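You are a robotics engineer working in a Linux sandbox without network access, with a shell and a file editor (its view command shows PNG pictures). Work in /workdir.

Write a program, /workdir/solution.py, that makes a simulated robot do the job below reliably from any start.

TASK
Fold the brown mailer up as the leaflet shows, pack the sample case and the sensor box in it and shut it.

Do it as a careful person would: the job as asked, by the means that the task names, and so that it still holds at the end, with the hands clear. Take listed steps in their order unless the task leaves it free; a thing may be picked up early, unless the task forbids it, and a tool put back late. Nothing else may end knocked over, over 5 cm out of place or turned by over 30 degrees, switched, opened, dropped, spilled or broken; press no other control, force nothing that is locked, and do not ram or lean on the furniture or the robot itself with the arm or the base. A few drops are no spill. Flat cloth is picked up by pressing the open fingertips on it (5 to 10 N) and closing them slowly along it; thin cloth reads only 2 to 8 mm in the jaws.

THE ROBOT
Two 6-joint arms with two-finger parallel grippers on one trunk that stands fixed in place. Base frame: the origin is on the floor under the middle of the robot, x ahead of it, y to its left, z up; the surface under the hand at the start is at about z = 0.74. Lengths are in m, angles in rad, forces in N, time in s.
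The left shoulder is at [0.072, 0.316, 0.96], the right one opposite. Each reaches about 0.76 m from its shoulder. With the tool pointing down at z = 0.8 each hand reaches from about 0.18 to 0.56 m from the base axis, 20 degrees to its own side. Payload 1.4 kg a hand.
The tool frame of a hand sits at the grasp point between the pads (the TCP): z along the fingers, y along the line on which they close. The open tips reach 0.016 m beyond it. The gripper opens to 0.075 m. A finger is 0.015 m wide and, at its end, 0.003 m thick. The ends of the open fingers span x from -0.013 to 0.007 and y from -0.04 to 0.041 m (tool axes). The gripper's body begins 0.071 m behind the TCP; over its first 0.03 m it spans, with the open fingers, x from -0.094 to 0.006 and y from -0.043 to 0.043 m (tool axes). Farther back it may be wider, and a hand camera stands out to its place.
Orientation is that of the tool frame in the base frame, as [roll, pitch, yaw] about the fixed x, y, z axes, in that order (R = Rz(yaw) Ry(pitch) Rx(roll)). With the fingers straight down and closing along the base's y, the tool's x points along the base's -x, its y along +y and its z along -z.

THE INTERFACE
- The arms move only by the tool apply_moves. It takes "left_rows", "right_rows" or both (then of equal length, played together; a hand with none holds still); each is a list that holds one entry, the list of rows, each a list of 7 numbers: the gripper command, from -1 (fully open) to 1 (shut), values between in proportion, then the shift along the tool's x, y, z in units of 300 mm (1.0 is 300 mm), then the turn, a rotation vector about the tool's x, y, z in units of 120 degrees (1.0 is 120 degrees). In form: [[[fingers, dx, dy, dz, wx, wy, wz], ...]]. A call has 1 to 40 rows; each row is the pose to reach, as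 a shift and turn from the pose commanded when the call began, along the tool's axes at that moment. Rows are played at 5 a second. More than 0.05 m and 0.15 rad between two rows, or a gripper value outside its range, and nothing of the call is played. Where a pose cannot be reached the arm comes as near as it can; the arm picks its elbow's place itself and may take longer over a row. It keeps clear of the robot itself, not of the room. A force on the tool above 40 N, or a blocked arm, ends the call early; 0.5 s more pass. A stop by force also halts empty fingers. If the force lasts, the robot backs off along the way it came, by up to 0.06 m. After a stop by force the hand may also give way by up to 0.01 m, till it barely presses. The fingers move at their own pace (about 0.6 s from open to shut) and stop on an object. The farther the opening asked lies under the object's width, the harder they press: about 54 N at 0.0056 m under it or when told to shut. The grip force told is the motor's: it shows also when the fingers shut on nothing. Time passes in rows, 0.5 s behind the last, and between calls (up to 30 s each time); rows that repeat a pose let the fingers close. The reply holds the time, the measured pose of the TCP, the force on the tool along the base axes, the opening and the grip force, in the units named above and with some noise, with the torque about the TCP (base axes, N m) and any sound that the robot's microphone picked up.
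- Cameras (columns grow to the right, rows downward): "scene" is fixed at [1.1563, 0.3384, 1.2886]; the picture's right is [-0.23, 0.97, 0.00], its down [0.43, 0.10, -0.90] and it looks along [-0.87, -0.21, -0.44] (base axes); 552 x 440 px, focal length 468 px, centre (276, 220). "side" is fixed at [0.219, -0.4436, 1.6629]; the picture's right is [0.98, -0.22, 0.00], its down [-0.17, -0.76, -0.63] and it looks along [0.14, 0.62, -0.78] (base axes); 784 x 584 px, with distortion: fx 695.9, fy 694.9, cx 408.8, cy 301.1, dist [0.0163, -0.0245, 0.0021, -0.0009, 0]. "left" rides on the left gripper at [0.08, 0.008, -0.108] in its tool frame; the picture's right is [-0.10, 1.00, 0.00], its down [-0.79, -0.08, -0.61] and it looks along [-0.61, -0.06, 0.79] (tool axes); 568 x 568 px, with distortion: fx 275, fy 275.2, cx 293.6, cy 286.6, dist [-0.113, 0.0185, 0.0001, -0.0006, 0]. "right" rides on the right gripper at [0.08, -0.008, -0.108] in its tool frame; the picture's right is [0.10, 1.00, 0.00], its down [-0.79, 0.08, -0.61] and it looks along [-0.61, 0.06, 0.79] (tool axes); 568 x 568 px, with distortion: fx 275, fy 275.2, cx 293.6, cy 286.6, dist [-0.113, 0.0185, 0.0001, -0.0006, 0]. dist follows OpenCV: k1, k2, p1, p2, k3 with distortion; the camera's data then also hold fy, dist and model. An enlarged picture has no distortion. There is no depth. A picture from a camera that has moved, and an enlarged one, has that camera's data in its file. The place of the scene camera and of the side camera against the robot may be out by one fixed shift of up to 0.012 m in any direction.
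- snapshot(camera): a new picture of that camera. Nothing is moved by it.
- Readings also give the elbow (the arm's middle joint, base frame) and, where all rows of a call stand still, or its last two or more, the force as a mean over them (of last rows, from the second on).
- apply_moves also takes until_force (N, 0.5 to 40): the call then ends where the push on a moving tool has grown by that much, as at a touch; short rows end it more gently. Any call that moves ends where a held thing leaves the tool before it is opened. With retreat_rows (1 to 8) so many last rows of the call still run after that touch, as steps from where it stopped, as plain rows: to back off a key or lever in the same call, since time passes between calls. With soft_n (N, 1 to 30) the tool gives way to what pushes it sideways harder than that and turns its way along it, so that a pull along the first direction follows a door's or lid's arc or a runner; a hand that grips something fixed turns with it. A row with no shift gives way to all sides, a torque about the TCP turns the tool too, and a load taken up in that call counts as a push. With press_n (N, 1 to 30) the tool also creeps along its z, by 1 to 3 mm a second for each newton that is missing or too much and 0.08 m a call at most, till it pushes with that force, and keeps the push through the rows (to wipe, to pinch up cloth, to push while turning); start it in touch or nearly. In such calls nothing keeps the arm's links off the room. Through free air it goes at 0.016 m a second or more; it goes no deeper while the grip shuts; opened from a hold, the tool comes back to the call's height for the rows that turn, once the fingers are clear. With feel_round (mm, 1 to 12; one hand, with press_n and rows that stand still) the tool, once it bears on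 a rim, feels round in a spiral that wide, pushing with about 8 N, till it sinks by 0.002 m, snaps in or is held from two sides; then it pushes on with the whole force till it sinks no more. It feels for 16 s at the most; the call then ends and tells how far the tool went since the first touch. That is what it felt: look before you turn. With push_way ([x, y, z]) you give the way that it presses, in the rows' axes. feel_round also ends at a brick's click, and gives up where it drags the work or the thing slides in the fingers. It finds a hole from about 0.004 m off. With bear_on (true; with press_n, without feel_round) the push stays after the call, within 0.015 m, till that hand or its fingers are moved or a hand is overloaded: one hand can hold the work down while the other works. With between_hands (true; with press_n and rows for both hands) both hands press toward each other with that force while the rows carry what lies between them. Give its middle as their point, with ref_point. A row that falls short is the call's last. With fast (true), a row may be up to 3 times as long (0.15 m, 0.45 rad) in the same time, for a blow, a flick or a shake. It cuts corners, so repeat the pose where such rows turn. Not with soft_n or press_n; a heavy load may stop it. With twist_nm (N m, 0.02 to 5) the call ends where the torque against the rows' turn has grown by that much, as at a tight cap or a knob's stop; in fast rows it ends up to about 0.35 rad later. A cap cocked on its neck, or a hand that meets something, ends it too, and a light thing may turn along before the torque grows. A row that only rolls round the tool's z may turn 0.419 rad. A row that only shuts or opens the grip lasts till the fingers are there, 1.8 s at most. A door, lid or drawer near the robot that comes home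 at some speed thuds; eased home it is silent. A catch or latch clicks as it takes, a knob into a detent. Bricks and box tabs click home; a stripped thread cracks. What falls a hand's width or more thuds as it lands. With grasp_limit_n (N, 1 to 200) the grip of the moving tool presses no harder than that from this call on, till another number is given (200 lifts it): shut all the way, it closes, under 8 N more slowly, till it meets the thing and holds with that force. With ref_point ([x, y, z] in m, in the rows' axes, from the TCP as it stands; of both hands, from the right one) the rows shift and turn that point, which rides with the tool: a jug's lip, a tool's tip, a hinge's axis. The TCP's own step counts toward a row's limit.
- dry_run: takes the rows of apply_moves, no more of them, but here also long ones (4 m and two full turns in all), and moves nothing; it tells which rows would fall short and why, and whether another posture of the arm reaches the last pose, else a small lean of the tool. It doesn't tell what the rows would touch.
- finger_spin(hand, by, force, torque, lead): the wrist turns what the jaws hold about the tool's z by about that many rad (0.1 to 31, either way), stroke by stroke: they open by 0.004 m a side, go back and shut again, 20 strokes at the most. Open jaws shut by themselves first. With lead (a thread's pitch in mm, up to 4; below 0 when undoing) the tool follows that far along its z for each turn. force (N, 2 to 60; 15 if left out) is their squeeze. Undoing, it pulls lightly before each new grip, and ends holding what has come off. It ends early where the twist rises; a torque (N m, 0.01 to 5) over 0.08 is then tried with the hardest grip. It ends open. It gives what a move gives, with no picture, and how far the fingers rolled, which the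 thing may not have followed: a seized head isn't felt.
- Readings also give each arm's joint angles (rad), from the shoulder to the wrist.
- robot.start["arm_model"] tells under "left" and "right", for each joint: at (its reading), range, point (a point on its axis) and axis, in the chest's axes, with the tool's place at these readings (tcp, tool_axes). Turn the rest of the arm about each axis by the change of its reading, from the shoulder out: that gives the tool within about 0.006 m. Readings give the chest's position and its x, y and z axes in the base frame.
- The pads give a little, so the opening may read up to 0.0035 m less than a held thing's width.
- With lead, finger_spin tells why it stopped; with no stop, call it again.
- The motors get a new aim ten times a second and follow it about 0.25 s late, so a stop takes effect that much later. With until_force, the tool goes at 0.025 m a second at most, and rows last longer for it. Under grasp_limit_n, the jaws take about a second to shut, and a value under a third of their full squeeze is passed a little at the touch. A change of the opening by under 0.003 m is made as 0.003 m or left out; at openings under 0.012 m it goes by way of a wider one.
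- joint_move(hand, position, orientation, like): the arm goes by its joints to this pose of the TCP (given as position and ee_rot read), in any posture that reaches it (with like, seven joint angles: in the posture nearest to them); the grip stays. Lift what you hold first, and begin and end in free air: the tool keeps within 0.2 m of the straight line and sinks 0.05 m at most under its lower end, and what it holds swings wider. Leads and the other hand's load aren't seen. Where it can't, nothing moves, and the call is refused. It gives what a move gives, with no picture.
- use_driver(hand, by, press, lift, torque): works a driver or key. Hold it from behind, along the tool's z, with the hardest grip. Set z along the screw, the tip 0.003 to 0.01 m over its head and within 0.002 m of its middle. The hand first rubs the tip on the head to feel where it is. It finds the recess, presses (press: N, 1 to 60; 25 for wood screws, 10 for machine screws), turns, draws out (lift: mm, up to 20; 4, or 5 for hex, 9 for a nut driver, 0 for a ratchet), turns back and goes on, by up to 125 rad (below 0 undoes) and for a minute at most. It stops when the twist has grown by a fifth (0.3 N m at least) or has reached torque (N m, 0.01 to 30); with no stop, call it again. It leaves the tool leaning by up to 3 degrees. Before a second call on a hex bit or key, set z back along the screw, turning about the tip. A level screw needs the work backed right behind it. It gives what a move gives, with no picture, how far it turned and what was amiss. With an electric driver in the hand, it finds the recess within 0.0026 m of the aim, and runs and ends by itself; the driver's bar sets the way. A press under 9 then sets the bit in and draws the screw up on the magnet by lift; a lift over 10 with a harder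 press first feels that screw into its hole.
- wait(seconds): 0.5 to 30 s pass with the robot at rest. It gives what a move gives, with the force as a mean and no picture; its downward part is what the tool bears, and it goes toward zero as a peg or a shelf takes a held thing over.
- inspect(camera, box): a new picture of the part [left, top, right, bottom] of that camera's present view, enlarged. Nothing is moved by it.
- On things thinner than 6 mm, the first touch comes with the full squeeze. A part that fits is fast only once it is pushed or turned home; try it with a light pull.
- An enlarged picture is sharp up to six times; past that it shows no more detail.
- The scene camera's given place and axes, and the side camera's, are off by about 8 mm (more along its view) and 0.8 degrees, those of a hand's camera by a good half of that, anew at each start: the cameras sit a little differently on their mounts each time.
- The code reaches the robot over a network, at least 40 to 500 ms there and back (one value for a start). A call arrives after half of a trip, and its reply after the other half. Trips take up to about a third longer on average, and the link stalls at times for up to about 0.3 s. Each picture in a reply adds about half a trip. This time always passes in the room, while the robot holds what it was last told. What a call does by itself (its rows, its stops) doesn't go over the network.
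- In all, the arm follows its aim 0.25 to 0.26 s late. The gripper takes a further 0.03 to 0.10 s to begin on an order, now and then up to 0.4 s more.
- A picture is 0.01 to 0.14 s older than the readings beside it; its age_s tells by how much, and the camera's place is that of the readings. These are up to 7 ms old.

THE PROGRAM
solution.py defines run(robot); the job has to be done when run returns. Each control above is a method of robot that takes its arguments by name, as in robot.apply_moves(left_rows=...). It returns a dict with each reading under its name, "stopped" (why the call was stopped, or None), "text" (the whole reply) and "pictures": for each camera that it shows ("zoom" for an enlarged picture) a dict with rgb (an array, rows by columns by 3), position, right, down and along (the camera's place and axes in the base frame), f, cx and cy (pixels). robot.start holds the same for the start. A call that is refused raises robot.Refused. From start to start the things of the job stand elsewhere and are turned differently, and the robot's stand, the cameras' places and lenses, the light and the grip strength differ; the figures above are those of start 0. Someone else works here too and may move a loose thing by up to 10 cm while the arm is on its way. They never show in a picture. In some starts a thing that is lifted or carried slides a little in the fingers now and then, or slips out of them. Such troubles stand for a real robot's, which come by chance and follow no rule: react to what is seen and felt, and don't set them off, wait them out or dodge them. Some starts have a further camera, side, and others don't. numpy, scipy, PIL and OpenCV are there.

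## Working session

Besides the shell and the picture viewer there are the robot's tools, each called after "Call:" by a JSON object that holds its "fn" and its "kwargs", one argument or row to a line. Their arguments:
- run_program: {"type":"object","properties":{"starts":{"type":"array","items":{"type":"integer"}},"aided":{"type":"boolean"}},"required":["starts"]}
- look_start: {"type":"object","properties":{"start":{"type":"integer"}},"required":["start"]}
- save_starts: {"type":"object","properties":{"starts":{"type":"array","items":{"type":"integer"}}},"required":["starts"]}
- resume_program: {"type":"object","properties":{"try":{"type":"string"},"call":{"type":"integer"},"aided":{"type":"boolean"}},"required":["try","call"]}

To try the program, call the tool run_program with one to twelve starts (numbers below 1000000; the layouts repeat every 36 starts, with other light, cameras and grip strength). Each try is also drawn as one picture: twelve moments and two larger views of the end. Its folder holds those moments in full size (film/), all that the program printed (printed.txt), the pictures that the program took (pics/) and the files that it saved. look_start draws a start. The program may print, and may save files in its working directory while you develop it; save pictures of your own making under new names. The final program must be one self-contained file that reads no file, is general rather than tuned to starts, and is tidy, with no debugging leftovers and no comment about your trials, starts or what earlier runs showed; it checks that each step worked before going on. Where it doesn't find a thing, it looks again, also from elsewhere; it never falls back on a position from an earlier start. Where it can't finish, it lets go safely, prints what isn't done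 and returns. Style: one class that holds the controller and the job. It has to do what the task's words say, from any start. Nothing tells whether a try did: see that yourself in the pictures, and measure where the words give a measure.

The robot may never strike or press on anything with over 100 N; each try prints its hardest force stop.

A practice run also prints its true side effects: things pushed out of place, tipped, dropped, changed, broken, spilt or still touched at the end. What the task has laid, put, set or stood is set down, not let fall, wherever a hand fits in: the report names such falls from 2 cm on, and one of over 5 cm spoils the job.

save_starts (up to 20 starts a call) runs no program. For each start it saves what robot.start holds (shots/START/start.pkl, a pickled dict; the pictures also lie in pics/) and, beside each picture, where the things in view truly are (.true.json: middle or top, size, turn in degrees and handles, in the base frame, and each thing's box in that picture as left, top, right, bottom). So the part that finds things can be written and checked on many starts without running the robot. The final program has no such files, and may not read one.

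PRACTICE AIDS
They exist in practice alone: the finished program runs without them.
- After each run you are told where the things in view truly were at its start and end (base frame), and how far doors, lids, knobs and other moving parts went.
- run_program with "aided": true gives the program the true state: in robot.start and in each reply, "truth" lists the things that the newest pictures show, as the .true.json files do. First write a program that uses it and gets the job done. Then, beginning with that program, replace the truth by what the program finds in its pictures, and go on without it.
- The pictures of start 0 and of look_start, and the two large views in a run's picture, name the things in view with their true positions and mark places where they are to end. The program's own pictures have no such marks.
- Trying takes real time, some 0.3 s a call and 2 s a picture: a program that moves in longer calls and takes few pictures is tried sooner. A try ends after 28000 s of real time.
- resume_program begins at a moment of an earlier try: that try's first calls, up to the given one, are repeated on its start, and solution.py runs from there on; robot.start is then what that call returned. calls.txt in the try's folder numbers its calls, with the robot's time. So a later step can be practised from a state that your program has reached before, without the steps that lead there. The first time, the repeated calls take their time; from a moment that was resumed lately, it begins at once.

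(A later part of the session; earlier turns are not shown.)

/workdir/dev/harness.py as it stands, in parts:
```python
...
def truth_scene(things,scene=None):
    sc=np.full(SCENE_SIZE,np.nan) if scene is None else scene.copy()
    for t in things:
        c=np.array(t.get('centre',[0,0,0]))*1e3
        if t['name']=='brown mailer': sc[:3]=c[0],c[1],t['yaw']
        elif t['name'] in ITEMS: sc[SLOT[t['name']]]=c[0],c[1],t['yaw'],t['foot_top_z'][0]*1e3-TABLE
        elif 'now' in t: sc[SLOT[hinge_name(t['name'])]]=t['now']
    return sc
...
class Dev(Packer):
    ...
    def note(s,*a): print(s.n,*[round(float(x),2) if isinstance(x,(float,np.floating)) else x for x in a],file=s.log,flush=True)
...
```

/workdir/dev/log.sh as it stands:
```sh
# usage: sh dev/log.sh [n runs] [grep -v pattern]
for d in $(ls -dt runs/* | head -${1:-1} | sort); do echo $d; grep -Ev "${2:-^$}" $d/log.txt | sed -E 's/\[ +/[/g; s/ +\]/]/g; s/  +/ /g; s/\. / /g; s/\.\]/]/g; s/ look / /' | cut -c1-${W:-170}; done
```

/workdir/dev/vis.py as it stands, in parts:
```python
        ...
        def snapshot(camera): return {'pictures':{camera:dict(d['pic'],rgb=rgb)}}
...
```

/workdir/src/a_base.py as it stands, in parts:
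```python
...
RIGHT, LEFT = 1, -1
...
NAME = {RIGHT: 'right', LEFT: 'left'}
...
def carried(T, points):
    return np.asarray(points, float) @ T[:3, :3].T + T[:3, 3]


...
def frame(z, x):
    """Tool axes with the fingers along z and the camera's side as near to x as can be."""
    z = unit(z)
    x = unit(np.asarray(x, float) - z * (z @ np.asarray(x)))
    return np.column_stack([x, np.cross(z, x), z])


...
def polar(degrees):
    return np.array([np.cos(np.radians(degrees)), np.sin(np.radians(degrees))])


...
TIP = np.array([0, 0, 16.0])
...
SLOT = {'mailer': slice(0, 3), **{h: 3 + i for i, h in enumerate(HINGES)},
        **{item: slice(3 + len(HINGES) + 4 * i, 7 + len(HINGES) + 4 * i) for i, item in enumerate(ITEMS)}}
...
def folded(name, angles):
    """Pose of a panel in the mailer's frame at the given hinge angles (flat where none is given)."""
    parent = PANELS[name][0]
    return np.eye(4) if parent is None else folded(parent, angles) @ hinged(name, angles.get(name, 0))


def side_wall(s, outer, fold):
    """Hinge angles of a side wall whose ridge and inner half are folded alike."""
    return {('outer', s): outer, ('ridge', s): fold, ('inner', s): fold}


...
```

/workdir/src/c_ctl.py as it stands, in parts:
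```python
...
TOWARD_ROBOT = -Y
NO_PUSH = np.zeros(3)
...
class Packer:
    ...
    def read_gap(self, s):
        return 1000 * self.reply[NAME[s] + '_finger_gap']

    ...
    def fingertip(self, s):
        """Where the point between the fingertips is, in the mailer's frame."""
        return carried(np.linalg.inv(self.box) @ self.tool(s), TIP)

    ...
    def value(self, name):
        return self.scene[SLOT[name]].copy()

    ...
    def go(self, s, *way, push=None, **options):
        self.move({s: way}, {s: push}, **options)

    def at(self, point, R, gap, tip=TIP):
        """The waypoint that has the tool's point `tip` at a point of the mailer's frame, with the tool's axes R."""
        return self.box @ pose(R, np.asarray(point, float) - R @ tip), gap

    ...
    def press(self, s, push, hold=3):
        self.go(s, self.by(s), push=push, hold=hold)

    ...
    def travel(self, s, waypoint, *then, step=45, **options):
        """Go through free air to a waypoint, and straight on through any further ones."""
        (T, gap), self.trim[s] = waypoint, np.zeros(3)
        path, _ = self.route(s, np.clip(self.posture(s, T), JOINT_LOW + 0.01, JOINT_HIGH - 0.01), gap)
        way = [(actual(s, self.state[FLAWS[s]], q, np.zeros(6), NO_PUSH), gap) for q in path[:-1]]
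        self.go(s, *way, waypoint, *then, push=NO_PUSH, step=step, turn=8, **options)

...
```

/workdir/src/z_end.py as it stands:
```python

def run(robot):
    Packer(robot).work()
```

```bash
cd /workdir && grep -n -i "click" runs/04[0-9]_start14/log.txt | cut -c1-260 | head -20; grep -n "^def " old/st.py | tr '\n' ' '
```

```text
runs/044_start14/log.txt:8:   > heard: click, click
runs/045_start14/log.txt:22:   > heard: click, click
3:def hold(b,s,xy,x=NAT,F=20,ox=0,oy=0,z=120): 7:def free(b,s,z=110): 9:def park(b,s): b.go(HAND[s],[(np.array([0.33,-0.33*s,0.92]),b.Rb@lean(NAT))],step=0.04) 10:def item(b,h,p,yaw,q,yaw2): 15:def clear(b): item(b,'right',[0.458,-0.275],-55,[0.36,-0.44],0); item(b,'left',[0.484,0.337],-36,[0.40,0.45],0) 16:def drag(b,X=0.39,Y=0.0): 26:def arcpose(b,O,u,x,gap,side=0): 31:def pry(b,s,O,u,x,r,A=35,f=6,t=5): 37:def sweep(b,s,P,r0,r,A): 40:def ear(b,s,t): 43:def ears(b,s): 45:def earpose(b,s,t,l0,d=35,r=35,e=90): 50:def flappose(b,s,y=0,depth=32): 55:def flap(b,s,A=112): 66:def ep(b,s,t,a0,l0,d=38,r=35): 72:def crank(b,s,t,l0,A,e0=80,e1=90,keep=False,F=5,**k): 80:def walls(b): park(b,-1); crank(b,1,-1,-8,42,90,90); crank(b,1,1,-1,63) 81:def frontup(b): 91:def dpose(b,roll,up=0,gap=72,tilt=30,yaw=0,dy=0,s=-1): 94:def reup(b): 96:def dfirst(b): 100:def dsecond(b): 104:def rollpose(b,s,y=-12,ly=0.36): 111:def roll(b,s): 118:def latch(b,s): 125:def unroll(b,s): 127:def seat(b,s,F=22): 129:def letgo(b,s): 131:def over(b,h,p,dz=0.05): 135:def carry(b,h,X,Y=0,yaw=-90,F=8): 141:def cinch(b): 143:def pinchpose(b,n,ang,p,beta,flip,gap=0,up=0): 147:def pack(b,s,p,yaw,w,front,th): 155:def nudge(b,s,y0,y1): 158:def packall(b): 160:def flapcrease(b,A=80): 166:def both(b,f,**k): 174:def wingcrease(b,A=105): 182:def cornerpose(b,s,psi,phi,out=0,u=88,w=36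,gap=44,gam=50): 186:def lower(b,A=62): 194:def tuckpose(b,al,phi,th,off=0,r=36,x=-25): 196:def tuck(b): 205:def wingpose(b,s,f,l=0,gap=0,up=0,dn=37,u=84,w=47): 207:def wings(b,X=0.41,A=94,L=35): 214:def takeover(b,L=62): 221:def onflap(b,h='right'): 223:def bend(b,r=40,x=-56): 232:def tuck(b,x=-5,u=65): 241:def flapcrease(b,A=84,T=20,beta=240,x=45,back=0): 
```

```bash
cd /workdir && cut -c1-230 runs/044_start14/log.txt | head -14; echo ....; cut -c1-230 runs/045_start14/log.txt | sed -n 8,30p; echo ....; sed -n 104,130p old/st.py; sh dev/log.sh 074 | tail -30
```

```text
== latch2(b,1)
216 9.5 r err [-4 -1  0] F [ 1.1 -0.5  2.4] gap 10.1  riw=109 rwt=69
89.9 69.4 108.9 6.1
219 0 r err [ 0 -2  0] F [-0.   0.2 -0.4] gap 8.6  riw=104 rwt=76
90.3 76.5 103.8 55.0
222 light r err [ 1 -2  0] F [-0.2  0.4 -0.9] gap 9.2  
90.1 76.8 103.4 6.2
   > heard: click, click
225 push r err [ 1 -2 -6] F [  0.5  -0.4 -10.5] gap 9.5  riw=100 rwt=80
90.0 80.2 100.1 7.1
228 test r err [-1 -5 -4] F [ 1.1 -0.4  4.2] gap 17.4  
89.7 80.7 98.6 0.2
CHECKPOINT latch21 229
....
== letgo(b,-1)
239 cam    
CHECKPOINT letgo-1 239
== roll(b,-1)
243 upright l err [-7  0 -4] F [ 1.6  0.  -1.7] gap 45.1  liw=22 lfe=90 lwt=18 low=90 lbe=90
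245 level l err [-4 -1 -3] F [ 1.3 -0.1 -1.9] gap 48.0  lwt=72
247 down l err [ 2 -2 -1] F [-0.4  0.2 -2.7] gap 42.2  liw=37 lwt=100
249 near l err [ 4 -1  0] F [-0.9  0.1  0.5] gap 18.5 box [362.   0.] -93.0 tilt 1 liw=79 lwt=86
CHECKPOINT roll-1 249
== latch(b,-1)
252 9.5 l err [ 8 -2  3] F [-1.4  0.7 -1.1] gap 14.1  liw=99 lwt=73
90.1 73.2 98.7 50.0
254 0 l err [ 0 -2  2] F [ 0.1  0.7 -2.1] gap 8.6  liw=109 lwt=71
90.1 71.4 108.7 54.5
   > heard: click, click
257 push l err [ 0 -4 -9] F [-0.8 -0.6 -8.9] gap 9.5  liw=99 lwt=81
90.0 81.1 99.3 6.8
259 test l err [  1 -12 -17] F [-1.6 -0.3  6.7] gap 17.6  
89.7 82.1 98.1 1.0
CHECKPOINT latch-1 259
== unroll(b,-1)
262 cam    
CHECKPOINT unroll-1 262
....
def rollpose(b,s,y=-12,ly=0.36):
    n=LET[s]; sy=np.sign(frame(-UP,NAT)[0,1])*s
    def T(x,z,t,gap):
        t=np.radians(t); return b.P([s*x,y,z],frame([-s*np.sin(t),ly,-np.cos(t)],NAT),gap,(0,-sy*gap/2,16))
    def P(o,k,t,gap,rho=42,off=1):
        x,_,z=on(n+'iw',{n+'ow':o,n+'wt':k,n+'iw':k},[s*(180+rho),0,-off]); return T(s*x,z,t,gap)
    return T,P
def roll(b,s):
    h=HAND[s]; T,P=rollpose(b,s); o=b.ang[LET[s]+'ow']; b.check=[LET[s]+n for n in('iw','wt','ow','fe','be')]
    b.go(h,[T(215,190,20,45),T(225,90,42,45)],step=0.03); b.go(h,[P(o,7,42,45,off=8)],step=0.015)
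    b.go(h,[P(65,10,32,45),P(80,14,24,45),P(91,20,18,45)],step=0.008); b.snap(h); b.rep(h,'upright')
    b.go(h,[P(91,k,15,48) for k in(28,36,45)],step=0.008,F=[-s,0,-2]); b.snap(h); b.rep(h,'level')
    b.go(h,[T(66,52,10,46),T(68,34,5,44)],step=0.006,F=[0,0,-3]); b.snap(h); b.rep(h,'down')
    b.go(h,[T(112-g,34,0,g) for g in(38,32,26,20,16)],step=0.003,F=[0,0,-1]); b.snap(h); b.rep(h,'near'); b.check=()
def latch(b,s):
    h=HAND[s]; T,P=rollpose(b,s); A=lambda:' '.join(f'{b.ang[LET[s]+n]:.1f}' for n in('ow','wt','iw'))
    def look(t): b.snap(h); b.rep(h,t); b.say(A(),b.r[h+'_finger_force'])
    b.go(h,[T(101,27,0,14)],hold=2,step=0.004); b.go(h,[T(105,27,0,9.5)],hold=6); look('9.5')
    b.go(h,[T(105,27,0,0)],hold=5); look('0')
    b.go(h,[(None,)],hold=6,kw=dict(grasp_limit_n=5)); b.go(h,[(None,)],F=[0,0,-14],hold=6); look('push')
    b.go(h,[T(101,24,0,17)],hold=3,F=[0,0,0],kw=dict(grasp_limit_n=200)); look('test')
def unroll(b,s):
    h=HAND[s]; T,P=rollpose(b,s); b.go(h,[T(90,24,0,30)],hold=2); b.go(h,[T(90,100,0,30)]); b.cam(h)
def seat(b,s,F=22):
    h=HAND[s]; b.go(h,[dpose(b,0,60,s=s,gap=64),dpose(b,0,20,s=s,gap=64)],step=0.025); b.go(h,[dpose(b,0,6,s=s,gap=64)],step=0.005); b.go(h,[(None,)],F=[0,0,-F],hold=4); b.cam(h); b.rep(h,'seat')
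def letgo(b,s):
    h=HAND[s]; b.go(h,[(None,)],F=[0,0,0],hold=3); b.go(h,[b.rel(h,[0,-10,50]),b.rel(h,[40*s,-20,100])]); b.cam(h)
235 l 0.60 d[-9.7 -1.6 -0.3] box[366.8 -9.5 -89.7] e[-1.2 -4.5 0.3] front=95(0.9) rfe=84!88(-) rbe=68!65(0.6) ro=46!40(-) lfe=84!88(-) lo=46!41(0.7)
240 press l err [2.6 0.5 4.1] gap 72.0 true box[368 -6 -90] rfe:88 rbe:65 ro:40 lfe:88 lo:39
244 r 0.58 d[2.6 -3.5 0] box[370 -7.1 -89.7] e[2 -1.1 0.3] rfe=90(0.8) rbe=65(0.8) ro=42(0.5) lfe=84!88(0.6) lo=47!39(0.8)
246 pinch r err [0.4 0.2 -2.1] gap 2.0 true box[367 -6 -90] rbe:75 lfe:88 lo:39
247 top r err [1 1.4 1.4] gap 2.0 true box[367 -7 -91] rbe:90 lfe:88 lbe:88 lo:39
248 both l err [7.2 -3.5 0.1] gap 72.2 true box[367 -7 -91] back:91 rbe:90 lfe:88 lbe:96 lo:39
251 r 0.84 d[0.1 2.6 0] box[371 -7.2 -91.4] e[5 -1.2 -0.4] back=91(1.0) rbe=90(0.9) ro=37(0.8) lfe=88(0.9) lbe=94(0.8) lo=46!39(0.8)
251 CHECKPOINT stand_walls t 550.9 real 301 cpu 16
251 == roll_right()
253 r 0.83 d[-0.1 0.1 -0.4] box[370.9 -7.3 -91.4] e[4.9 -1.3 -0.4] lo=45!39(-)
256 upright r err [7 0.7 -2.3] gap 44.8 true box[366 -6 -91] ro:90 rr:24 ri:15 rw:-4 lo:39
257 level r err [4.8 0.5 -1.9] gap 47.8 true box[366 -6 -91] ro:90 rr:66 ri:28 lo:39
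258 down r err [-0.8 -1.1 -2.4] gap 42.0 true box[366 -6 -91] front:91 ro:90 rr:66 ri:75 lo:39
259 near r err [-1.7 -1.2 -3.8] gap 14.6 true box[366 -6 -91] front:91 ro:90 rr:67 ri:106 lo:39
261 shut r err [0.4 -1 -2.2] gap 8.4 true box[366 -6 -91] front:91 ro:90 rr:67 ri:113 lo:39
263 pushed r err [-1.3 -4.5 -9.2] gap 9.2 true box[366 -6 -91] front:91 ro:90 rr:67 ri:113 lo:39
267 r 0.75 d[-0.1 -0.4 -0.2] box[371.2 -7.4 -91.4] e[5.2 -1.4 -0.4] ro=49(0.7) rr=52!38(1.0) ri=54!67(0.7) lo=46!39(-)
267 CHECKPOINT roll_right t 580.6 real 345 cpu 17
267 == roll_left()
271 seat r err [-3.6 -5.8 6.2] gap 64.0 true box[367 -5 -91] front:91 ro:44 rr:38 ri:84 lo:39
275 l 0.72 d[-1.2 0.5 -0.1] box[370.9 -8.4 -91.2] e[3.9 -3.4 -0.2] ro=48!44(0.8) rr=52!37(0.6) ri=55!86(0.7) lo=39(0.8)
278 upright l err [-8.4 0.1 -2.2] gap 45.2 true box[367 -5 -91] ro:44 rr:36 ri:86 lbe:90 lo:90 lr:24 li:13
279 level l err [-5.2 0 -4.4] gap 48.2 true box[367 -5 -91] ro:44 rr:36 ri:86 lbe:90 lo:90 lr:81 li:12
280 down l err [-0.6 1.9 -1.6] gap 42.6 true box[367 -5 -91] front:91 ro:44 rr:36 ri:86 lbe:90 lo:90 lr:99 li:38
281 near l err [1.2 1.7 -1.7] gap 18.4 true box[367 -5 -91] rfe:93 ro:44 rr:36 ri:86 lbe:90 lo:89 lr:86 li:79
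283 shut l err [1.8 1.4 2.7] gap 15.6 true box[367 -5 -91] rfe:93 ro:44 rr:36 ri:86 lbe:90 lo:90 lr:75 li:94
285 pushed l err [1.1 2 -6.5] gap 17.2 true box[367 -5 -91] rfe:94 ro:44 rr:36 ri:87 lbe:90 lo:89 lr:76 li:95
289 l 0.70 d[2.8 -0.5 0.4] box[372.4 -5.7 -90.8] e[5.4 -0.7 0.2] front=92(0.5) rfe=90!94(0.7) rbe=89!94(0.8) ro=49!44(0.5) rr=49!35(0.3) ri=52!87(0.8) lbe=90(-) lo=52(0.7
292 seat l err [5.5 -5.5 9.3] gap 64.0 true box[367 -5 -91] rfe:96 rbe:96 ro:44 rr:34 ri:88 lfe:92 lr:39 li:81
296 CHECKPOINT roll_left t 650.8 real 436 cpu 19grep: runs/005_start14/log.txt: No such file or directory
grep: runs/005_start30/log.txt: No such file or directory
grep: runs/005_start9/log.txt: No such file or directory
```

```bash
cd /workdir && cat dev/mk.sh dev/harness.py dev/log.sh dev/ed.py; cat dev/exp.py | head -30
```

```text
# usage: sh dev/mk.sh "run/checkpoint" "stage()" ...
F=$1; shift
(echo "import os; os.environ['OMP_NUM_THREADS']=os.environ['OPENBLAS_NUM_THREADS']='1'"; cat src/[a-y]_*.py src/z_end.py dev/harness.py dev/exp.py) > solution.py
python3 - "$F" "$@" >> solution.py <<'Q'
import sys; print('FROM=%r; STAGES=%r'%(sys.argv[1],sys.argv[2:]))
Q
python3 -m py_compile solution.py
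[ -n "$F" ] && python3 -c "import pickle;print('resume at call',pickle.load(open('/workdir/runs/$F.pkl','rb'))['n'])"
true

# ================= development harness (not part of the final program)
import pickle,os,time,traceback,json
np.set_printoptions(precision=1,suppress=True,linewidth=200)
def hinge_name(n):
    n=n.replace('brown mailer ',''); s=1 if n.startswith('right') else -1
    for k,v in (('tuck flap','flap'),('wing',('wing',s)),('lid','lid'),('front ear',('front ear',s)),('back ear',('back ear',s)),('outer',('outer',s)),('top',('ridge',s)),('inner',('inner',s)),('front wall','front'),('back wall','back')):
        if k in n: return v
def short(n): return n[:5] if isinstance(n,str) else 'rl'[n[1]<0]+''.join(w[0] for w in n[0].split())
def truth_scene(things,scene=None):
    sc=np.full(SCENE_SIZE,np.nan) if scene is None else scene.copy()
    for t in things:
        c=np.array(t.get('centre',[0,0,0]))*1e3
        if t['name']=='brown mailer': sc[:3]=c[0],c[1],t['yaw']
        elif t['name'] in ITEMS: sc[SLOT[t['name']]]=c[0],c[1],t['yaw'],t['foot_top_z'][0]*1e3-TABLE
        elif 'now' in t: sc[SLOT[hinge_name(t['name'])]]=t['now']
    return sc
class Spy:
    def __init__(s,robot,dev): s.robot=robot; s.dev=dev; s.start=robot.start
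    def __getattr__(s,name):
        def call(**k):
            d=s.dev; d.n+=1; r=getattr(s.robot,name)(**k)
            for l in r['text'].split('\n'):
                if l.startswith(('stopped','heard','left hand','right hand')): d.note('   >',l[:200])
            d.truth=r.get('truth',[])
            return r
        return call
class Dev(Packer):
    def __init__(s,robot):
        s.log=open('log.txt','a'); s.n=0; s.told={}; s.bias=None; s.tell=True
        s.robot=Spy(robot,s)
        if not FROM: Packer.__init__(s,s.robot)
    def note(s,*a): print(s.n,*[round(float(x),2) if isinstance(x,(float,np.floating)) else x for x in a],file=s.log,flush=True)
    def save(s,name):
        d={k:v for k,v in s.__dict__.items() if k not in('robot','log','views')}; d['reply']={k:v for k,v in s.reply.items() if k!='pictures'}
        pickle.dump(d,open(f'{name}.pkl','wb')); s.note('CHECKPOINT',name,'t',s.reply['clock'],'real %.0f'%(time.time()-T0),'cpu %.0f'%time.process_time())
    def shoot(s,h):
        p=Packer.shoot(s,h); p['dev']=d=dict(h=h,n=s.n,reply=dict({k:v for k,v in s.reply.items() if k!='pictures'},truth=s.truth),pic={k:v for k,v in p.items() if k not in('light','tint','card','clear','rgb','white','red','blue','green','hand','stance')},jpg=cv2.imencode('.png',p['rgb'])[1],**{k:pickle.loads(pickle.dumps(getattr(s,k))) for k in('state','cov','sent','push','grey','joints','gap','heading','mount')})
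        os.makedirs('looks',exist_ok=True); pickle.dump(d,open(f'looks/{s.n:04d}.pkl','wb')); return p
    def look(s,h,*g,picture=None,**k):
        picture=picture or s.shoot(h); c0=s.camera(picture); b0=s.box; d=picture['dev']; d.update(state=s.state.copy(),cov=s.cov.copy(),guesses=g,kw=k); s.shot=d['reply']
        seen=Packer.look(s,h,*g,picture=picture,**k); d.update(after=s.state.copy()); pickle.dump(d,open(f'looks/{d["n"]:04d}.pkl','wb'))
        tr=truth_scene(s.shot.get('truth',[])); sc=s.scene; txt=[]
        tip=lambda c,b:carried(np.linalg.inv(b)@c@np.linalg.inv(s.mount[h]),TIP)
        txt.append(f'd{tip(s.camera(picture),s.box)-tip(c0,b0)} box{sc[:3]}')
        if np.isfinite(tr[0]):
            e=sc[:3]-tr[:3]; e[2]=wrapped(e[2]); txt.append(f'e{e}')
        for n in HINGES:
            i=SLOT[n]; bad=abs(sc[i]-tr[i])>3
            if bad or abs(sc[i]-s.told.get(n,0))>2.5: txt.append(f'{short(n)}={sc[i]:.0f}'+(f'!{tr[i]:.0f}' if bad else '')+(f'({seen[n]:.1f})' if seen[n] is not None else '(-)')); s.told[n]=sc[i]
        for n in ITEMS:
            i=SLOT[n]
            if sc[i][0]>0 and seen[n] is not None and (np.linalg.norm(sc[i]-s.told.get(n,0))>1.5):
                e=(sc[i]-tr[i])[:3]; e[2]=wrapped(e[2],180); txt.append(f'{short(n)}{sc[i][:3]}({seen[n]:.1f})'+(f'e{e}' if np.isfinite(e[0]) else '')); s.told[n]=sc[i].copy()
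        s.note('look',NAME[h][0],'%.2f'%seen['mailer'],*txt); return seen
    def play(s,rows,options):
        n=len(rows[min(rows)]); worst={}
        for k in range(n):
            A={h:balls(h,inverse(h,rows[h][k][0] if h in rows else s.sent[h]),rows[h][k][1] if h in rows else s.gap[h]) for h in SIDES}
            worst['arms']=min(worst.get('arms',99),from_arm(A[1],A[-1])+4)
            for h in rows: worst['body']=min(worst.get('body',99),from_body(h,A[h])); worst['limit']=min(worst.get('limit',99),1000*leeway(inverse(h,rows[h][k][0]))+1)
        bad={k:round(v) for k,v in worst.items() if v<10}
        if bad: s.note('TIGHT',[NAME[h] for h in rows],bad)
        Packer.play(s,rows,options)
    def route(s,h,goal,gap):
        r=Packer.route(s,h,goal,gap)
        if r[1]>5: s.note('ROUTE lacks',NAME[h],r[1])
        return r
    def find_fingertips(s,h,p):
        k=Packer.find_fingertips(s,h,p); s.note('tips',k,s.state[FLAWS[h]][28:31]); return k
    def peek(s,h,tag=''):
        s.robot.snapshot(camera=NAME[h]); s.rep(h,tag)
    def rep(s,h,tag=''):
        e=s.box[:3,:3].T@(carried(s.tool(h),TIP)-carried(s.aim(h),TIP)); tr=truth_scene(s.truth)
        s.note(tag,NAME[h][0],'err',e,'gap %.1f'%s.read_gap(h),*([f'true box{tr[:3]}'] if np.isfinite(tr[0]) else []),*[f'{short(n)}:{tr[SLOT[n]]:.0f}' for n in HINGES if abs(tr[SLOT[n]]-s.told.get(n,0))>3])
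T0=time.time()
def run(robot):
    cv2.setNumThreads(1)
    b=Dev(robot)
    if FROM: b.trim={s:np.zeros(3) for s in SIDES}; b.__dict__.update(pickle.load(open('/workdir/runs/'+FROM+'.pkl','rb')))
    try:
        for st in STAGES:
            b.note('==',st); eval('b.'+st); b.save(''.join(c for c in st if c.isalnum() or c in '-_'))
    except Exception:
        b.note(traceback.format_exc()[-900:]); print(traceback.format_exc()[-300:])
# usage: sh dev/log.sh [n runs] [grep -v pattern]
for d in $(ls -dt runs/* | head -${1:-1} | sort); do echo $d; grep -Ev "${2:-^$}" $d/log.txt | sed -E 's/\[ +/[/g; s/ +\]/]/g; s/  +/ /g; s/\. / /g; s/\.\]/]/g; s/ look / /' | cut -c1-${W:-170}; done
def sub(p,*pairs):
    t=open(p).read()
    for a,b in zip(pairs[::2],pairs[1::2]):
        assert t.count(a)==1,(p,a,t.count(a)); t=t.replace(a,b)
    open(p,'w').write(t)
def cut(p,a,b,new):
    t=open(p).read(); i=t.index(a); j=t.index(b,i) if b else len(t); open(p,'w').write(t[:i]+new+t[j:])
A,B,C,D,E,W,F,G=('/workdir/src/'+n+'.py' for n in('a_base','b_see','c_ctl','d_job','e_fold','e_walls','f_pack','g_shut'))
```

```bash
cd /workdir && cat > dev/exp.py <<'Q'
def finger(self,s,x,z,tilt,gap):
    R = frame((-s * polar(tilt)[1], 0.36, -polar(tilt)[0]), TOWARD_ROBOT)
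    return self.at((s * x, -12, z), R, gap, TIP - np.sign(s * R[0, 1]) * gap / 2 * Y)
def on_wall(self,s,outer,fold,tilt,gap,off=1,r=42):
    x, _, z = carried(folded(('inner', s), side_wall(s, outer, fold)), ((180+r) * s, 0, -off))
    return finger(self,s,s * x, z, tilt, gap)
def A(self,s,tag):
    self.robot.snapshot(camera=NAME[s]); t=truth_scene(self.truth)
    self.note(tag,'tip',self.fingertip(s),'gap %.1f F %.0f'%(self.read_gap(s),self.reply[NAME[s]+'_finger_force']),np.array([t[SLOT[(n,s)]] for n in('outer','ridge','inner')]),t[:3])
def down(self,s):
    f=lambda *a:finger(self,s,*a); w=lambda *a:on_wall(self,s,*a)
    self.travel(s, f(215, 170, 20, 45))
    self.go(s, f(225, 90, 42, 45), step=30, hold=0)
    self.go(s, w(self.value(('outer', s)), 7, 42, 45, 8), step=15, hold=0)
    self.go(s, w(65, 10, 32, 45), w(80, 14, 24, 45), w(91, 20, 18, 45), step=8)
    self.go(s, *[w(91, fold, 15, 48) for fold in (28, 36, 45)], step=8, push=-s * X - 2 * Z)
    self.go(s, f(66, 52, 10, 46), f(68, 34, 5, 44), step=6, push=-3 * Z)
    A(self,s,'down')
def latch(self,s,t=12,z=18):
    f=lambda *a:finger(self,s,*a)
    o=110+(67-z)*np.tan(np.radians(t))
    self.go(s, f(72,26,-t/2,44), f(78,z,-t,o-78+1), step=4, push=-3*Z); A(self,s,'deep')
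    self.go(s, *[f(x,z,-t,o-x) for x in (84,90,95)], step=3, push=NO_PUSH); A(self,s,'near')
    self.go(s, f(100,z,-t,o-100), step=3,hold=2); A(self,s,'close')
    self.go(s, f(100+(o-100)/2,z,-t,0), step=30,hold=4); A(self,s,'shut')
    self.go(s, f(105,z,0,0), turn=2,push=-5*Z,hold=3); A(self,s,'roll')
    self.go(s, f(105,z,6,0), turn=2,push=-5*Z,hold=3); A(self,s,'roll+')
Dev.down=down; Dev.latch=latch
Q
sh dev/mk.sh "074_start34/stand_walls" "down(1)" "latch(1)"
```

```text
resume at call 251
```

Call:
{"fn": "resume_program", "kwargs": {
  "try": "074_start34",
  "call": 251,
  "aided": true
}}

```text
start 34: the program ran to its end; ended at 578 s after 19 calls; force stops 0; side effects: mailer right side is still touched; mailer right inner is still touched; mailer left front ear is still touched; mailer left back ear is still touched; picture: runs/075_start34/film.png
truly, at the start (base frame, m): brown mailer middle [0.372, 0.141, 0.741], turned -177.0 degrees; sample case middle [0.402, 0.397, 0.749], turned -155.0 degrees; brown mailer inside top [0.372, 0.137, 0.743], turned -177.0 degrees; sensor box middle [0.594, -0.283, 0.75], turned 33.0 degrees; brown mailer front wall middle [0.366, 0.24, 0.741], turned to 0.0 degrees (shut 90.0, open 0.0); brown mailer right front ear middle [0.231, 0.231, 0.741], turned to -0.0 degrees (shut 90.0, open 0.0); brown mailer right outer wall middle [0.231, 0.133, 0.741], turned to -0.0 degrees (shut 90.0, open 0.0); brown mailer right wall top middle [0.195, 0.131, 0.741], turned to -0.0 degrees (shut 90.0, open 0.0); brown mailer left front ear middle [0.501, 0.246, 0.741], turned to -0.0 degrees (shut 90.0, open 0.0); brown mailer back wall middle [0.377, 0.042, 0.741], turned to -0.0 degrees (shut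 90.0, open 0.0); brown mailer left outer wall middle [0.513, 0.149, 0.741], turned to 0.0 degrees (shut 90.0, open 0.0); brown mailer right inner wall middle [0.16, 0.129, 0.741], turned to -0.0 degrees (shut 90.0, open 0.0); brown mailer right back ear middle [0.243, 0.036, 0.741], turned to 0.0 degrees (shut 90.0, open 0.0); brown mailer left wall top middle [0.548, 0.151, 0.741], turned to 0.0 degrees (shut 90.0, open 0.0); brown mailer left back ear middle [0.512, 0.051, 0.741], turned to 0.0 degrees (shut 90.0, open 0.0); brown mailer left inner wall middle [0.584, 0.153, 0.741], turned to 0.0 degrees (shut 90.0, open 0.0)
truly, at the end (base frame, m): brown mailer middle [0.368, -0.005, 0.741], turned -91.0 degrees; sample case middle [0.402, 0.397, 0.749], turned -155.0 degrees; brown mailer inside top [0.372, -0.005, 0.743], turned -91.0 degrees; sensor box middle [0.455, -0.374, 0.75], turned 31.0 degrees; brown mailer right outer wall middle [0.367, -0.113, 0.774], turned to 90.4 degrees (shut 90.0, open 0.0); brown mailer right inner wall middle [0.367, -0.107, 0.778], turned to 121.1 degrees (shut 90.0, open 0.0); brown mailer right front ear middle [0.331, -0.11, 0.772], turned to 89.9 degrees (shut 90.0, open 0.0); brown mailer right wall top middle [0.367, -0.11, 0.808], turned to 58.4 degrees (shut 90.0, open 0.0); brown mailer right back ear middle [0.403, -0.111, 0.772], turned to 89.9 degrees (shut 90.0, open 0.0); brown mailer left front ear middle [0.334, 0.101, 0.772], turned to 87.6 degrees (shut 90.0, open 0.0); brown mailer left back ear middle [0.406, 0.096, 0.772], turned to 96.3 degrees (shut 90.0, open 0.0); brown mailer left outer wall middle [0.37, 0.128, 0.762], turned to 39.1 degrees (shut 90.0, open 0.0); brown mailer left wall top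 middle [0.371, 0.156, 0.785], turned to 0.7 degrees (shut 90.0, open 0.0); brown mailer front wall middle [0.302, -0.004, 0.774], turned to 91.1 degrees (shut 90.0, open 0.0); brown mailer back wall middle [0.434, -0.006, 0.774], turned to 91.3 degrees (shut 90.0, open 0.0); brown mailer left lid wing middle [0.435, 0.115, 0.873], turned to 0.3 degrees (shut 90.0, open 0.0)
truly, parts that move: brown mailer front wall turns from 90 (shut) to 0 (open) degrees: 0 at the start, 0 to 92 on the way, 91.1 at the end; brown mailer right front ear turns from 90 (shut) to 0 (open) degrees: -0 at the start, -0 to 90 on the way, 89.9 at the end; brown mailer right outer wall turns from 90 (shut) to 0 (open) degrees: -0 at the start, -0 to 90.5 on the way, 90.4 at the end; brown mailer right wall top turns from 90 (shut) to 0 (open) degrees: -0 at the start, -0 to 66.6 on the way, 58.4 at the end; brown mailer left front ear turns from 90 (shut) to 0 (open) degrees: -0 at the start, -0 to 88.3 on the way, 87.6 at the end; brown mailer back wall turns from 90 (shut) to 0 (open) degrees: -0 at the start, -0 to 92 on the way, 91.3 at the end; brown mailer left outer wall turns from 90 (shut) to 0 (open) degrees: 0 at the start, 0 to 47 on the way, 39.1 at the end; brown mailer right inner wall turns from 90 (shut) to 0 (open) degrees: -0 at the start, -0 to 121.1 on the way, 121.1 at the end
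```

```bash
cd /workdir && sh dev/log.sh 1
```

```text
runs/075_start34
251 == down(1)
258 down tip [87.5 -12.4 31] gap 44.8 F 1 [90.2 66.5 71.8] [366 -6 -91]
258 CHECKPOINT down1 t 565.4 real 137 cpu 0
258 == latch(1)
260 deep tip [95.8 -12.7 18.1] gap 43.2 F 0 [90.2 66.6 88.7] [366 -6 -91]
262 near tip [106.3 -12.1 18.7] gap 23.6 F 0 [90.3 65.3 109.1] [366 -6 -91]
264 close tip [109 -12 18.7] gap 18.8 F 0 [90.3 65.1 114] [366 -6 -91]
266 shut tip [105.6 -10.2 25.5] gap 11.2 F 59 [90.5 59.2 120.4] [368 -5 -91]
268 roll tip [103.7 -9.7 17.9] gap 8.4 F 43 [90.4 58.6 120.9] [368 -5 -91]
270 roll+ tip [102.9 -8.7 18.8] gap 9.6 F 49 [90.4 58.4 121.1] [368 -5 -91]
270 CHECKPOINT latch1 t 577.9 real 159 cpu 1
```

```bash
cd /workdir && cat >> dev/exp.py <<'Q'
def B(self,tag):
    self.robot.snapshot(camera='right'); t=truth_scene(self.truth); self.robot.snapshot(camera='left'); u=truth_scene(self.truth); t=np.where(np.isnan(t),u,t)
    self.note(tag,np.array([t[SLOT[n]] for n in(('outer',1),('ridge',1),('inner',1),'front','back',('front ear',1),('back ear',1))]))
def easy(self):
    B(self,'24')
    for f in (14,8,4):
        self.press(LEFT,-f*Z); B(self,f)
Dev.easy=easy
Q
sh dev/mk.sh "075_start34/down1" "easy()"
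```

```text
resume at call 258
```

Call:
{"fn": "resume_program", "kwargs": {
  "try": "075_start34",
  "call": 258,
  "aided": true
}}

```text
start 34: the program ran to its end; ended at 572 s after 11 calls; force stops 0; side effects: mailer right side is still touched; mailer right inner is still touched; mailer left front ear is still touched; mailer left back ear is still touched; picture: runs/076_start34/film.png
truly, at the start (base frame, m): brown mailer middle [0.372, 0.141, 0.741], turned -177.0 degrees; sample case middle [0.402, 0.397, 0.749], turned -155.0 degrees; brown mailer inside top [0.372, 0.137, 0.743], turned -177.0 degrees; sensor box middle [0.594, -0.283, 0.75], turned 33.0 degrees; brown mailer front wall middle [0.366, 0.24, 0.741], turned to 0.0 degrees (shut 90.0, open 0.0); brown mailer right front ear middle [0.231, 0.231, 0.741], turned to -0.0 degrees (shut 90.0, open 0.0); brown mailer right outer wall middle [0.231, 0.133, 0.741], turned to -0.0 degrees (shut 90.0, open 0.0); brown mailer right wall top middle [0.195, 0.131, 0.741], turned to -0.0 degrees (shut 90.0, open 0.0); brown mailer left front ear middle [0.501, 0.246, 0.741], turned to -0.0 degrees (shut 90.0, open 0.0); brown mailer back wall middle [0.377, 0.042, 0.741], turned to -0.0 degrees (shut 90.0, open 0.0); brown mailer left outer wall middle [0.513, 0.149, 0.741], turned to 0.0 degrees (shut 90.0, open 0.0); brown mailer right inner wall middle [0.16, 0.129, 0.741], turned to -0.0 degrees (shut 90.0, open 0.0); brown mailer right back ear middle [0.243, 0.036, 0.741], turned to 0.0 degrees (shut 90.0, open 0.0); brown mailer left wall top middle [0.548, 0.151, 0.741], turned to 0.0 degrees (shut 90.0, open 0.0); brown mailer left back ear middle [0.512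, 0.051, 0.741], turned to 0.0 degrees (shut 90.0, open 0.0); brown mailer left inner wall middle [0.584, 0.153, 0.741], turned to 0.0 degrees (shut 90.0, open 0.0)
truly, at the end (base frame, m): brown mailer middle [0.366, -0.006, 0.741], turned -91.0 degrees; sample case middle [0.402, 0.397, 0.749], turned -155.0 degrees; brown mailer inside top [0.37, -0.006, 0.743], turned -91.0 degrees; sensor box middle [0.455, -0.374, 0.75], turned 31.0 degrees; brown mailer right inner wall middle [0.364, -0.09, 0.785], turned to 74.5 degrees (shut 90.0, open 0.0); brown mailer right outer wall middle [0.364, -0.116, 0.774], turned to 87.2 degrees (shut 90.0, open 0.0); brown mailer right front ear middle [0.324, -0.111, 0.776], turned to 89.1 degrees (shut 90.0, open 0.0); brown mailer right wall top middle [0.364, -0.114, 0.808], turned to 66.9 degrees (shut 90.0, open 0.0); brown mailer left back ear middle [0.408, 0.096, 0.776], turned to 93.4 degrees (shut 90.0, open 0.0); brown mailer right back ear middle [0.404, -0.112, 0.776], turned to 89.1 degrees (shut 90.0, open 0.0); brown mailer left front ear middle [0.328, 0.105, 0.776], turned to 78.6 degrees (shut 90.0, open 0.0); brown mailer left outer wall middle [0.369, 0.127, 0.762], turned to 39.1 degrees (shut 90.0, open 0.0); brown mailer left wall top middle [0.369, 0.155, 0.785], turned to 0.7 degrees (shut 90.0, open 0.0); brown mailer back wall middle [0.436, -0.008, 0.774], turned to 83.7 degrees (shut 90.0, open 0.0); brown mailer front wall middle [0.296, -0.005, 0.774], turned to 83.7 degrees (shut 90.0, open 0.0); brown mailer left lid wing middle [0.45, 0.113, 0.872], turned to 0.3 degrees (shut 90.0, open 0.0)
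truly, parts that move: brown mailer front wall turns from 90 (shut) to 0 (open) degrees: 0 at the start, 0 to 92 on the way, 83.7 at the end; brown mailer right front ear turns from 90 (shut) to 0 (open) degrees: -0 at the start, -0 to 90 on the way, 89.1 at the end; brown mailer right outer wall turns from 90 (shut) to 0 (open) degrees: -0 at the start, -0 to 90.4 on the way, 87.2 at the end; brown mailer right wall top turns from 90 (shut) to 0 (open) degrees: -0 at the start, -0 to 67.1 on the way, 66.9 at the end; brown mailer left front ear turns from 90 (shut) to 0 (open) degrees: -0 at the start, -0 to 88.2 on the way, 78.6 at the end; brown mailer back wall turns from 90 (shut) to 0 (open) degrees: -0 at the start, -0 to 92 on the way, 83.7 at the end; brown mailer left outer wall turns from 90 (shut) to 0 (open) degrees: 0 at the start, 0 to 39.1 on the way, 39.1 at the end; brown mailer right inner wall turns from 90 (shut) to 0 (open) degrees: -0 at the start, -0 to 74.7 on the way, 74.5 at the end
```

```bash
cd /workdir && sh dev/log.sh 1
```

```text
runs/076_start34
258 == easy()
260 24 [90.2 66.5 72 91.3 91.3 89.8 89.8]
263 14 [90.1 66.5 74.7 91.3 91.3 89.7 89.7]
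266 8 [86.9 67.1 74.4 89.3 90.9 89.4 89.5]
269 4 [87.2 66.9 74.5 83.7 83.8 89.1 89.1]
269 CHECKPOINT easy t 571.3 real 29 cpu 0
```

```bash
cd /workdir && cat >> dev/exp.py <<'Q'
def level(self,s,r=18):
    f=lambda *a:finger(self,s,*a); w=lambda *a:on_wall(self,s,*a,r=r)
    self.travel(s, f(215, 170, 20, 45))
    self.go(s, f(225, 90, 42, 45), step=30, hold=0)
    self.go(s, w(self.value(('outer', s)), 7, 42, 45, 8), step=15, hold=0)
    self.go(s, w(65, 10, 32, 45), w(80, 14, 24, 45), w(91, 20, 18, 45), step=8); A(self,s,'upright')
    self.go(s, *[w(91, fold, 15, 40) for fold in (28, 36, 45)], step=6, push=-3*s * X - 4 * Z); A(self,s,'level')
    self.go(s, *[w(91, fold, 12, 36) for fold in (52, 60)], step=4, push=- 6 * Z); A(self,s,'past')
    self.go(s, f(88,48,5,24), step=4, push=- 6 * Z); A(self,s,'steep')
Dev.level=level
Q
sh dev/mk.sh "074_start34/stand_walls" "level(1)"
```

```text
resume at call 251
```

Call:
{"fn": "resume_program", "kwargs": {
  "try": "074_start34",
  "call": 251,
  "aided": true
}}

```text
start 34: the program ran to its end; ended at 566 s after 11 calls; force stops 0; side effects: mailer right side is still touched; mailer right inner is still touched; mailer left front ear is still touched; mailer left back ear is still touched; picture: runs/077_start34/film.png
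truly, at the start (base frame, m): brown mailer middle [0.372, 0.141, 0.741], turned -177.0 degrees; sample case middle [0.402, 0.397, 0.749], turned -155.0 degrees; brown mailer inside top [0.372, 0.137, 0.743], turned -177.0 degrees; sensor box middle [0.594, -0.283, 0.75], turned 33.0 degrees; brown mailer front wall middle [0.366, 0.24, 0.741], turned to 0.0 degrees (shut 90.0, open 0.0); brown mailer right front ear middle [0.231, 0.231, 0.741], turned to -0.0 degrees (shut 90.0, open 0.0); brown mailer right outer wall middle [0.231, 0.133, 0.741], turned to -0.0 degrees (shut 90.0, open 0.0); brown mailer right wall top middle [0.195, 0.131, 0.741], turned to -0.0 degrees (shut 90.0, open 0.0); brown mailer left front ear middle [0.501, 0.246, 0.741], turned to -0.0 degrees (shut 90.0, open 0.0); brown mailer back wall middle [0.377, 0.042, 0.741], turned to -0.0 degrees (shut 90.0, open 0.0); brown mailer left outer wall middle [0.513, 0.149, 0.741], turned to 0.0 degrees (shut 90.0, open 0.0); brown mailer right inner wall middle [0.16, 0.129, 0.741], turned to -0.0 degrees (shut 90.0, open 0.0); brown mailer right back ear middle [0.243, 0.036, 0.741], turned to 0.0 degrees (shut 90.0, open 0.0); brown mailer left wall top middle [0.548, 0.151, 0.741], turned to 0.0 degrees (shut 90.0, open 0.0); brown mailer left back ear middle [0.512, 0.051, 0.741], turned to 0.0 degrees (shut 90.0, open 0.0); brown mailer left inner wall middle [0.584, 0.153, 0.741], turned to 0.0 degrees (shut 90.0, open 0.0)
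truly, at the end (base frame, m): brown mailer middle [0.366, -0.006, 0.741], turned -91.0 degrees; sample case middle [0.402, 0.397, 0.749], turned -155.0 degrees; brown mailer inside top [0.37, -0.006, 0.743], turned -91.0 degrees; sensor box middle [0.455, -0.374, 0.75], turned 31.0 degrees; brown mailer right wall top middle [0.364, -0.112, 0.806], turned to 92.1 degrees (shut 90.0, open 0.0); brown mailer right inner wall middle [0.364, -0.091, 0.78], turned to 55.4 degrees (shut 90.0, open 0.0); brown mailer right outer wall middle [0.364, -0.115, 0.774], turned to 88.7 degrees (shut 90.0, open 0.0); brown mailer right front ear middle [0.328, -0.11, 0.772], turned to 89.6 degrees (shut 90.0, open 0.0); brown mailer right back ear middle [0.4, -0.112, 0.772], turned to 89.6 degrees (shut 90.0, open 0.0); brown mailer left front ear middle [0.332, 0.101, 0.772], turned to 87.6 degrees (shut 90.0, open 0.0); brown mailer left back ear middle [0.404, 0.095, 0.772], turned to 96.1 degrees (shut 90.0, open 0.0); brown mailer left outer wall middle [0.369, 0.128, 0.762], turned to 39.1 degrees (shut 90.0, open 0.0); brown mailer left wall top middle [0.369, 0.155, 0.785], turned to 0.7 degrees (shut 90.0, open 0.0); brown mailer front wall middle [0.3, -0.005, 0.774], turned to 91.1 degrees (shut 90.0, open 0.0); brown mailer back wall middle [0.432, -0.007, 0.774], turned to 91.2 degrees (shut 90.0, open 0.0); brown mailer left lid wing middle [0.434, 0.114, 0.873], turned to 0.3 degrees (shut 90.0, open 0.0)
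truly, parts that move: brown mailer front wall turns from 90 (shut) to 0 (open) degrees: 0 at the start, 0 to 92 on the way, 91.1 at the end; brown mailer right front ear turns from 90 (shut) to 0 (open) degrees: -0 at the start, -0 to 90 on the way, 89.6 at the end; brown mailer right outer wall turns from 90 (shut) to 0 (open) degrees: -0 at the start, -0 to 90.4 on the way, 88.7 at the end; brown mailer right wall top turns from 90 (shut) to 0 (open) degrees: -0 at the start, -0 to 92.1 on the way, 92.1 at the end; brown mailer left front ear turns from 90 (shut) to 0 (open) degrees: -0 at the start, -0 to 88.3 on the way, 87.6 at the end; brown mailer back wall turns from 90 (shut) to 0 (open) degrees: -0 at the start, -0 to 92 on the way, 91.2 at the end; brown mailer left outer wall turns from 90 (shut) to 0 (open) degrees: 0 at the start, 0 to 39.1 on the way, 39.1 at the end; brown mailer right inner wall turns from 90 (shut) to 0 (open) degrees: -0 at the start, -0 to 55.6 on the way, 55.4 at the end
```

```bash
cd /workdir && sh dev/log.sh 1
```

```text
runs/077_start34
251 == level(1)
256 upright tip [127.1 -10.8 81.8] gap 44.8 F 0 [90.4 12.9 9.5] [366 -6 -91]
258 level tip [113.2 -10.7 69.5] gap 39.4 F 0 [90.3 66.6 12.2] [366 -6 -91]
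260 past tip [110.8 -10.7 67.4] gap 36.2 F 0 [90.1 69.9 24.2] [366 -6 -91]
262 steep tip [98.2 -8.9 48.9] gap 24.4 F 1 [88.7 92 55.6] [366 -6 -91]
262 CHECKPOINT level1 t 566.1 real 22 cpu 0
```

```bash
cd /workdir && cat >> dev/exp.py <<'Q'
def latch2(self,s,t=8,z=16):
    f=lambda *a:finger(self,s,*a)
    o=110+(67-z)*np.tan(np.radians(t))
    self.go(s, f(84,36,0,29), f(80,z,-t,o-80+1), step=4, push=-3*Z); A(self,s,'deep')
    self.go(s, *[f(x,z,-t,o-x) for x in (84,88,92)], step=3, push=NO_PUSH); A(self,s,'near')
    self.go(s, f(96,z,-t,o-96), step=3,hold=2); A(self,s,'close')
    self.go(s, f(100,z,-t,o-100), step=3,hold=2); A(self,s,'closer')
    self.go(s, f(101,z,-t/2,10), step=3,hold=3); A(self,s,'10')
    self.go(s, f(105,z,0,0), turn=2,push=-5*Z,hold=3); A(self,s,'roll')
Dev.latch2=latch2
Q
sh dev/mk.sh "077_start34/level1" "latch2(1)"
```

```text
resume at call 262
```

Call:
{"fn": "resume_program", "kwargs": {
  "try": "077_start34",
  "call": 262,
  "aided": true
}}

```text
start 34: the program ran to its end; ended at 581 s after 15 calls; force stops 0; side effects: mailer right side is still touched; mailer right inner is still touched; mailer left front ear is still touched; picture: runs/078_start34/film.png
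truly, at the start (base frame, m): brown mailer middle [0.372, 0.141, 0.741], turned -177.0 degrees; sample case middle [0.402, 0.397, 0.749], turned -155.0 degrees; brown mailer inside top [0.372, 0.137, 0.743], turned -177.0 degrees; sensor box middle [0.594, -0.283, 0.75], turned 33.0 degrees; brown mailer front wall middle [0.366, 0.24, 0.741], turned to 0.0 degrees (shut 90.0, open 0.0); brown mailer right front ear middle [0.231, 0.231, 0.741], turned to -0.0 degrees (shut 90.0, open 0.0); brown mailer right outer wall middle [0.231, 0.133, 0.741], turned to -0.0 degrees (shut 90.0, open 0.0); brown mailer right wall top middle [0.195, 0.131, 0.741], turned to -0.0 degrees (shut 90.0, open 0.0); brown mailer left front ear middle [0.501, 0.246, 0.741], turned to -0.0 degrees (shut 90.0, open 0.0); brown mailer back wall middle [0.377, 0.042, 0.741], turned to -0.0 degrees (shut 90.0, open 0.0); brown mailer left outer wall middle [0.513, 0.149, 0.741], turned to 0.0 degrees (shut 90.0, open 0.0); brown mailer right inner wall middle [0.16, 0.129, 0.741], turned to -0.0 degrees (shut 90.0, open 0.0); brown mailer right back ear middle [0.243, 0.036, 0.741], turned to 0.0 degrees (shut 90.0, open 0.0); brown mailer left wall top middle [0.548, 0.151, 0.741], turned to 0.0 degrees (shut 90.0, open 0.0); brown mailer left back ear middle [0.512, 0.051, 0.741], turned to 0.0 degrees (shut 90.0, open 0.0); brown mailer left inner wall middle [0.584, 0.153, 0.741], turned to 0.0 degrees (shut 90.0, open 0.0)
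truly, at the end (base frame, m): brown mailer middle [0.366, 0.0, 0.742], turned -90.0 degrees; sample case middle [0.402, 0.397, 0.749], turned -155.0 degrees; brown mailer inside top [0.37, 0.0, 0.743], turned -90.0 degrees; sensor box middle [0.455, -0.374, 0.75], turned 31.0 degrees; brown mailer right outer wall middle [0.365, -0.109, 0.774], turned to 90.1 degrees (shut 90.0, open 0.0); brown mailer right inner wall middle [0.365, -0.102, 0.777], turned to 113.9 degrees (shut 90.0, open 0.0); brown mailer right front ear middle [0.325, -0.105, 0.776], turned to 89.7 degrees (shut 90.0, open 0.0); brown mailer right wall top middle [0.365, -0.105, 0.808], turned to 66.1 degrees (shut 90.0, open 0.0); brown mailer right back ear middle [0.405, -0.106, 0.776], turned to 89.7 degrees (shut 90.0, open 0.0); brown mailer left front ear middle [0.325, 0.111, 0.777], turned to 78.0 degrees (shut 90.0, open 0.0); brown mailer left back ear middle [0.407, 0.11, 0.777], turned to 78.0 degrees (shut 90.0, open 0.0); brown mailer left outer wall middle [0.366, 0.134, 0.763], turned to 38.5 degrees (shut 90.0, open 0.0); brown mailer left wall top middle [0.366, 0.161, 0.785], turned to 0.6 degrees (shut 90.0, open 0.0); brown mailer front wall middle [0.295, 0.0, 0.774], turned to 83.4 degrees (shut 90.0, open 0.0); brown mailer back wall middle [0.436, -0.001, 0.774], turned to 83.4 degrees (shut 90.0, open 0.0); brown mailer left lid wing middle [0.449, 0.12, 0.872], turned to 0.3 degrees (shut 90.0, open 0.0)
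truly, parts that move: brown mailer front wall turns from 90 (shut) to 0 (open) degrees: 0 at the start, 0 to 92 on the way, 83.4 at the end; brown mailer right front ear turns from 90 (shut) to 0 (open) degrees: -0 at the start, -0 to 91.2 on the way, 89.7 at the end; brown mailer right outer wall turns from 90 (shut) to 0 (open) degrees: -0 at the start, -0 to 90.4 on the way, 90.1 at the end; brown mailer right wall top turns from 90 (shut) to 0 (open) degrees: -0 at the start, -0 to 97.9 on the way, 66.1 at the end; brown mailer left front ear turns from 90 (shut) to 0 (open) degrees: -0 at the start, -0 to 88.3 on the way, 78 at the end; brown mailer back wall turns from 90 (shut) to 0 (open) degrees: -0 at the start, -0 to 92 on the way, 83.4 at the end; brown mailer left outer wall turns from 90 (shut) to 0 (open) degrees: 0 at the start, 0 to 39.2 on the way, 38.5 at the end; brown mailer right inner wall turns from 90 (shut) to 0 (open) degrees: -0 at the start, -0 to 113.9 on the way, 113.9 at the end
```

```bash
cd /workdir && sh dev/log.sh 1
```

```text
runs/078_start34
262 == latch2(1)
264 deep tip [96.8 -13.7 14.7] gap 38.6 F 1 [89.1 97.9 59.9] [366 -6 -91]
265 > stopped in row 4 (right hand): the held thing left the tool; the commanded pose is now the measured one
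267 near tip [100.9 -12.2 15.7] gap 25.6 F 0 [89.2 78 91.6] [367 -5 -91]
269 close tip [99.9 -10.6 17.8] gap 22.0 F 0 [89.9 72.5 99.3] [366 -3 -90]
271 closer tip [99.8 -10.7 18] gap 17.6 F 4 [90.4 70.1 103.5] [366 -2 -90]
272 > stopped in row 3 (right hand): the held thing left the tool; the commanded pose is now the measured one
273 > stopped in row 1 (right hand): the held thing left the tool; the commanded pose is now the measured one
275 10 tip [98.4 -11.3 17] gap 9.4 F 7 [90.2 68.8 111.2] [366 1 -90]
277 roll tip [99.1 -11.3 17.1] gap 8.4 F 59 [90.1 66.1 113.9] [366 0 -90]
277 CHECKPOINT latch21 t 580.8 real 52 cpu 0
```

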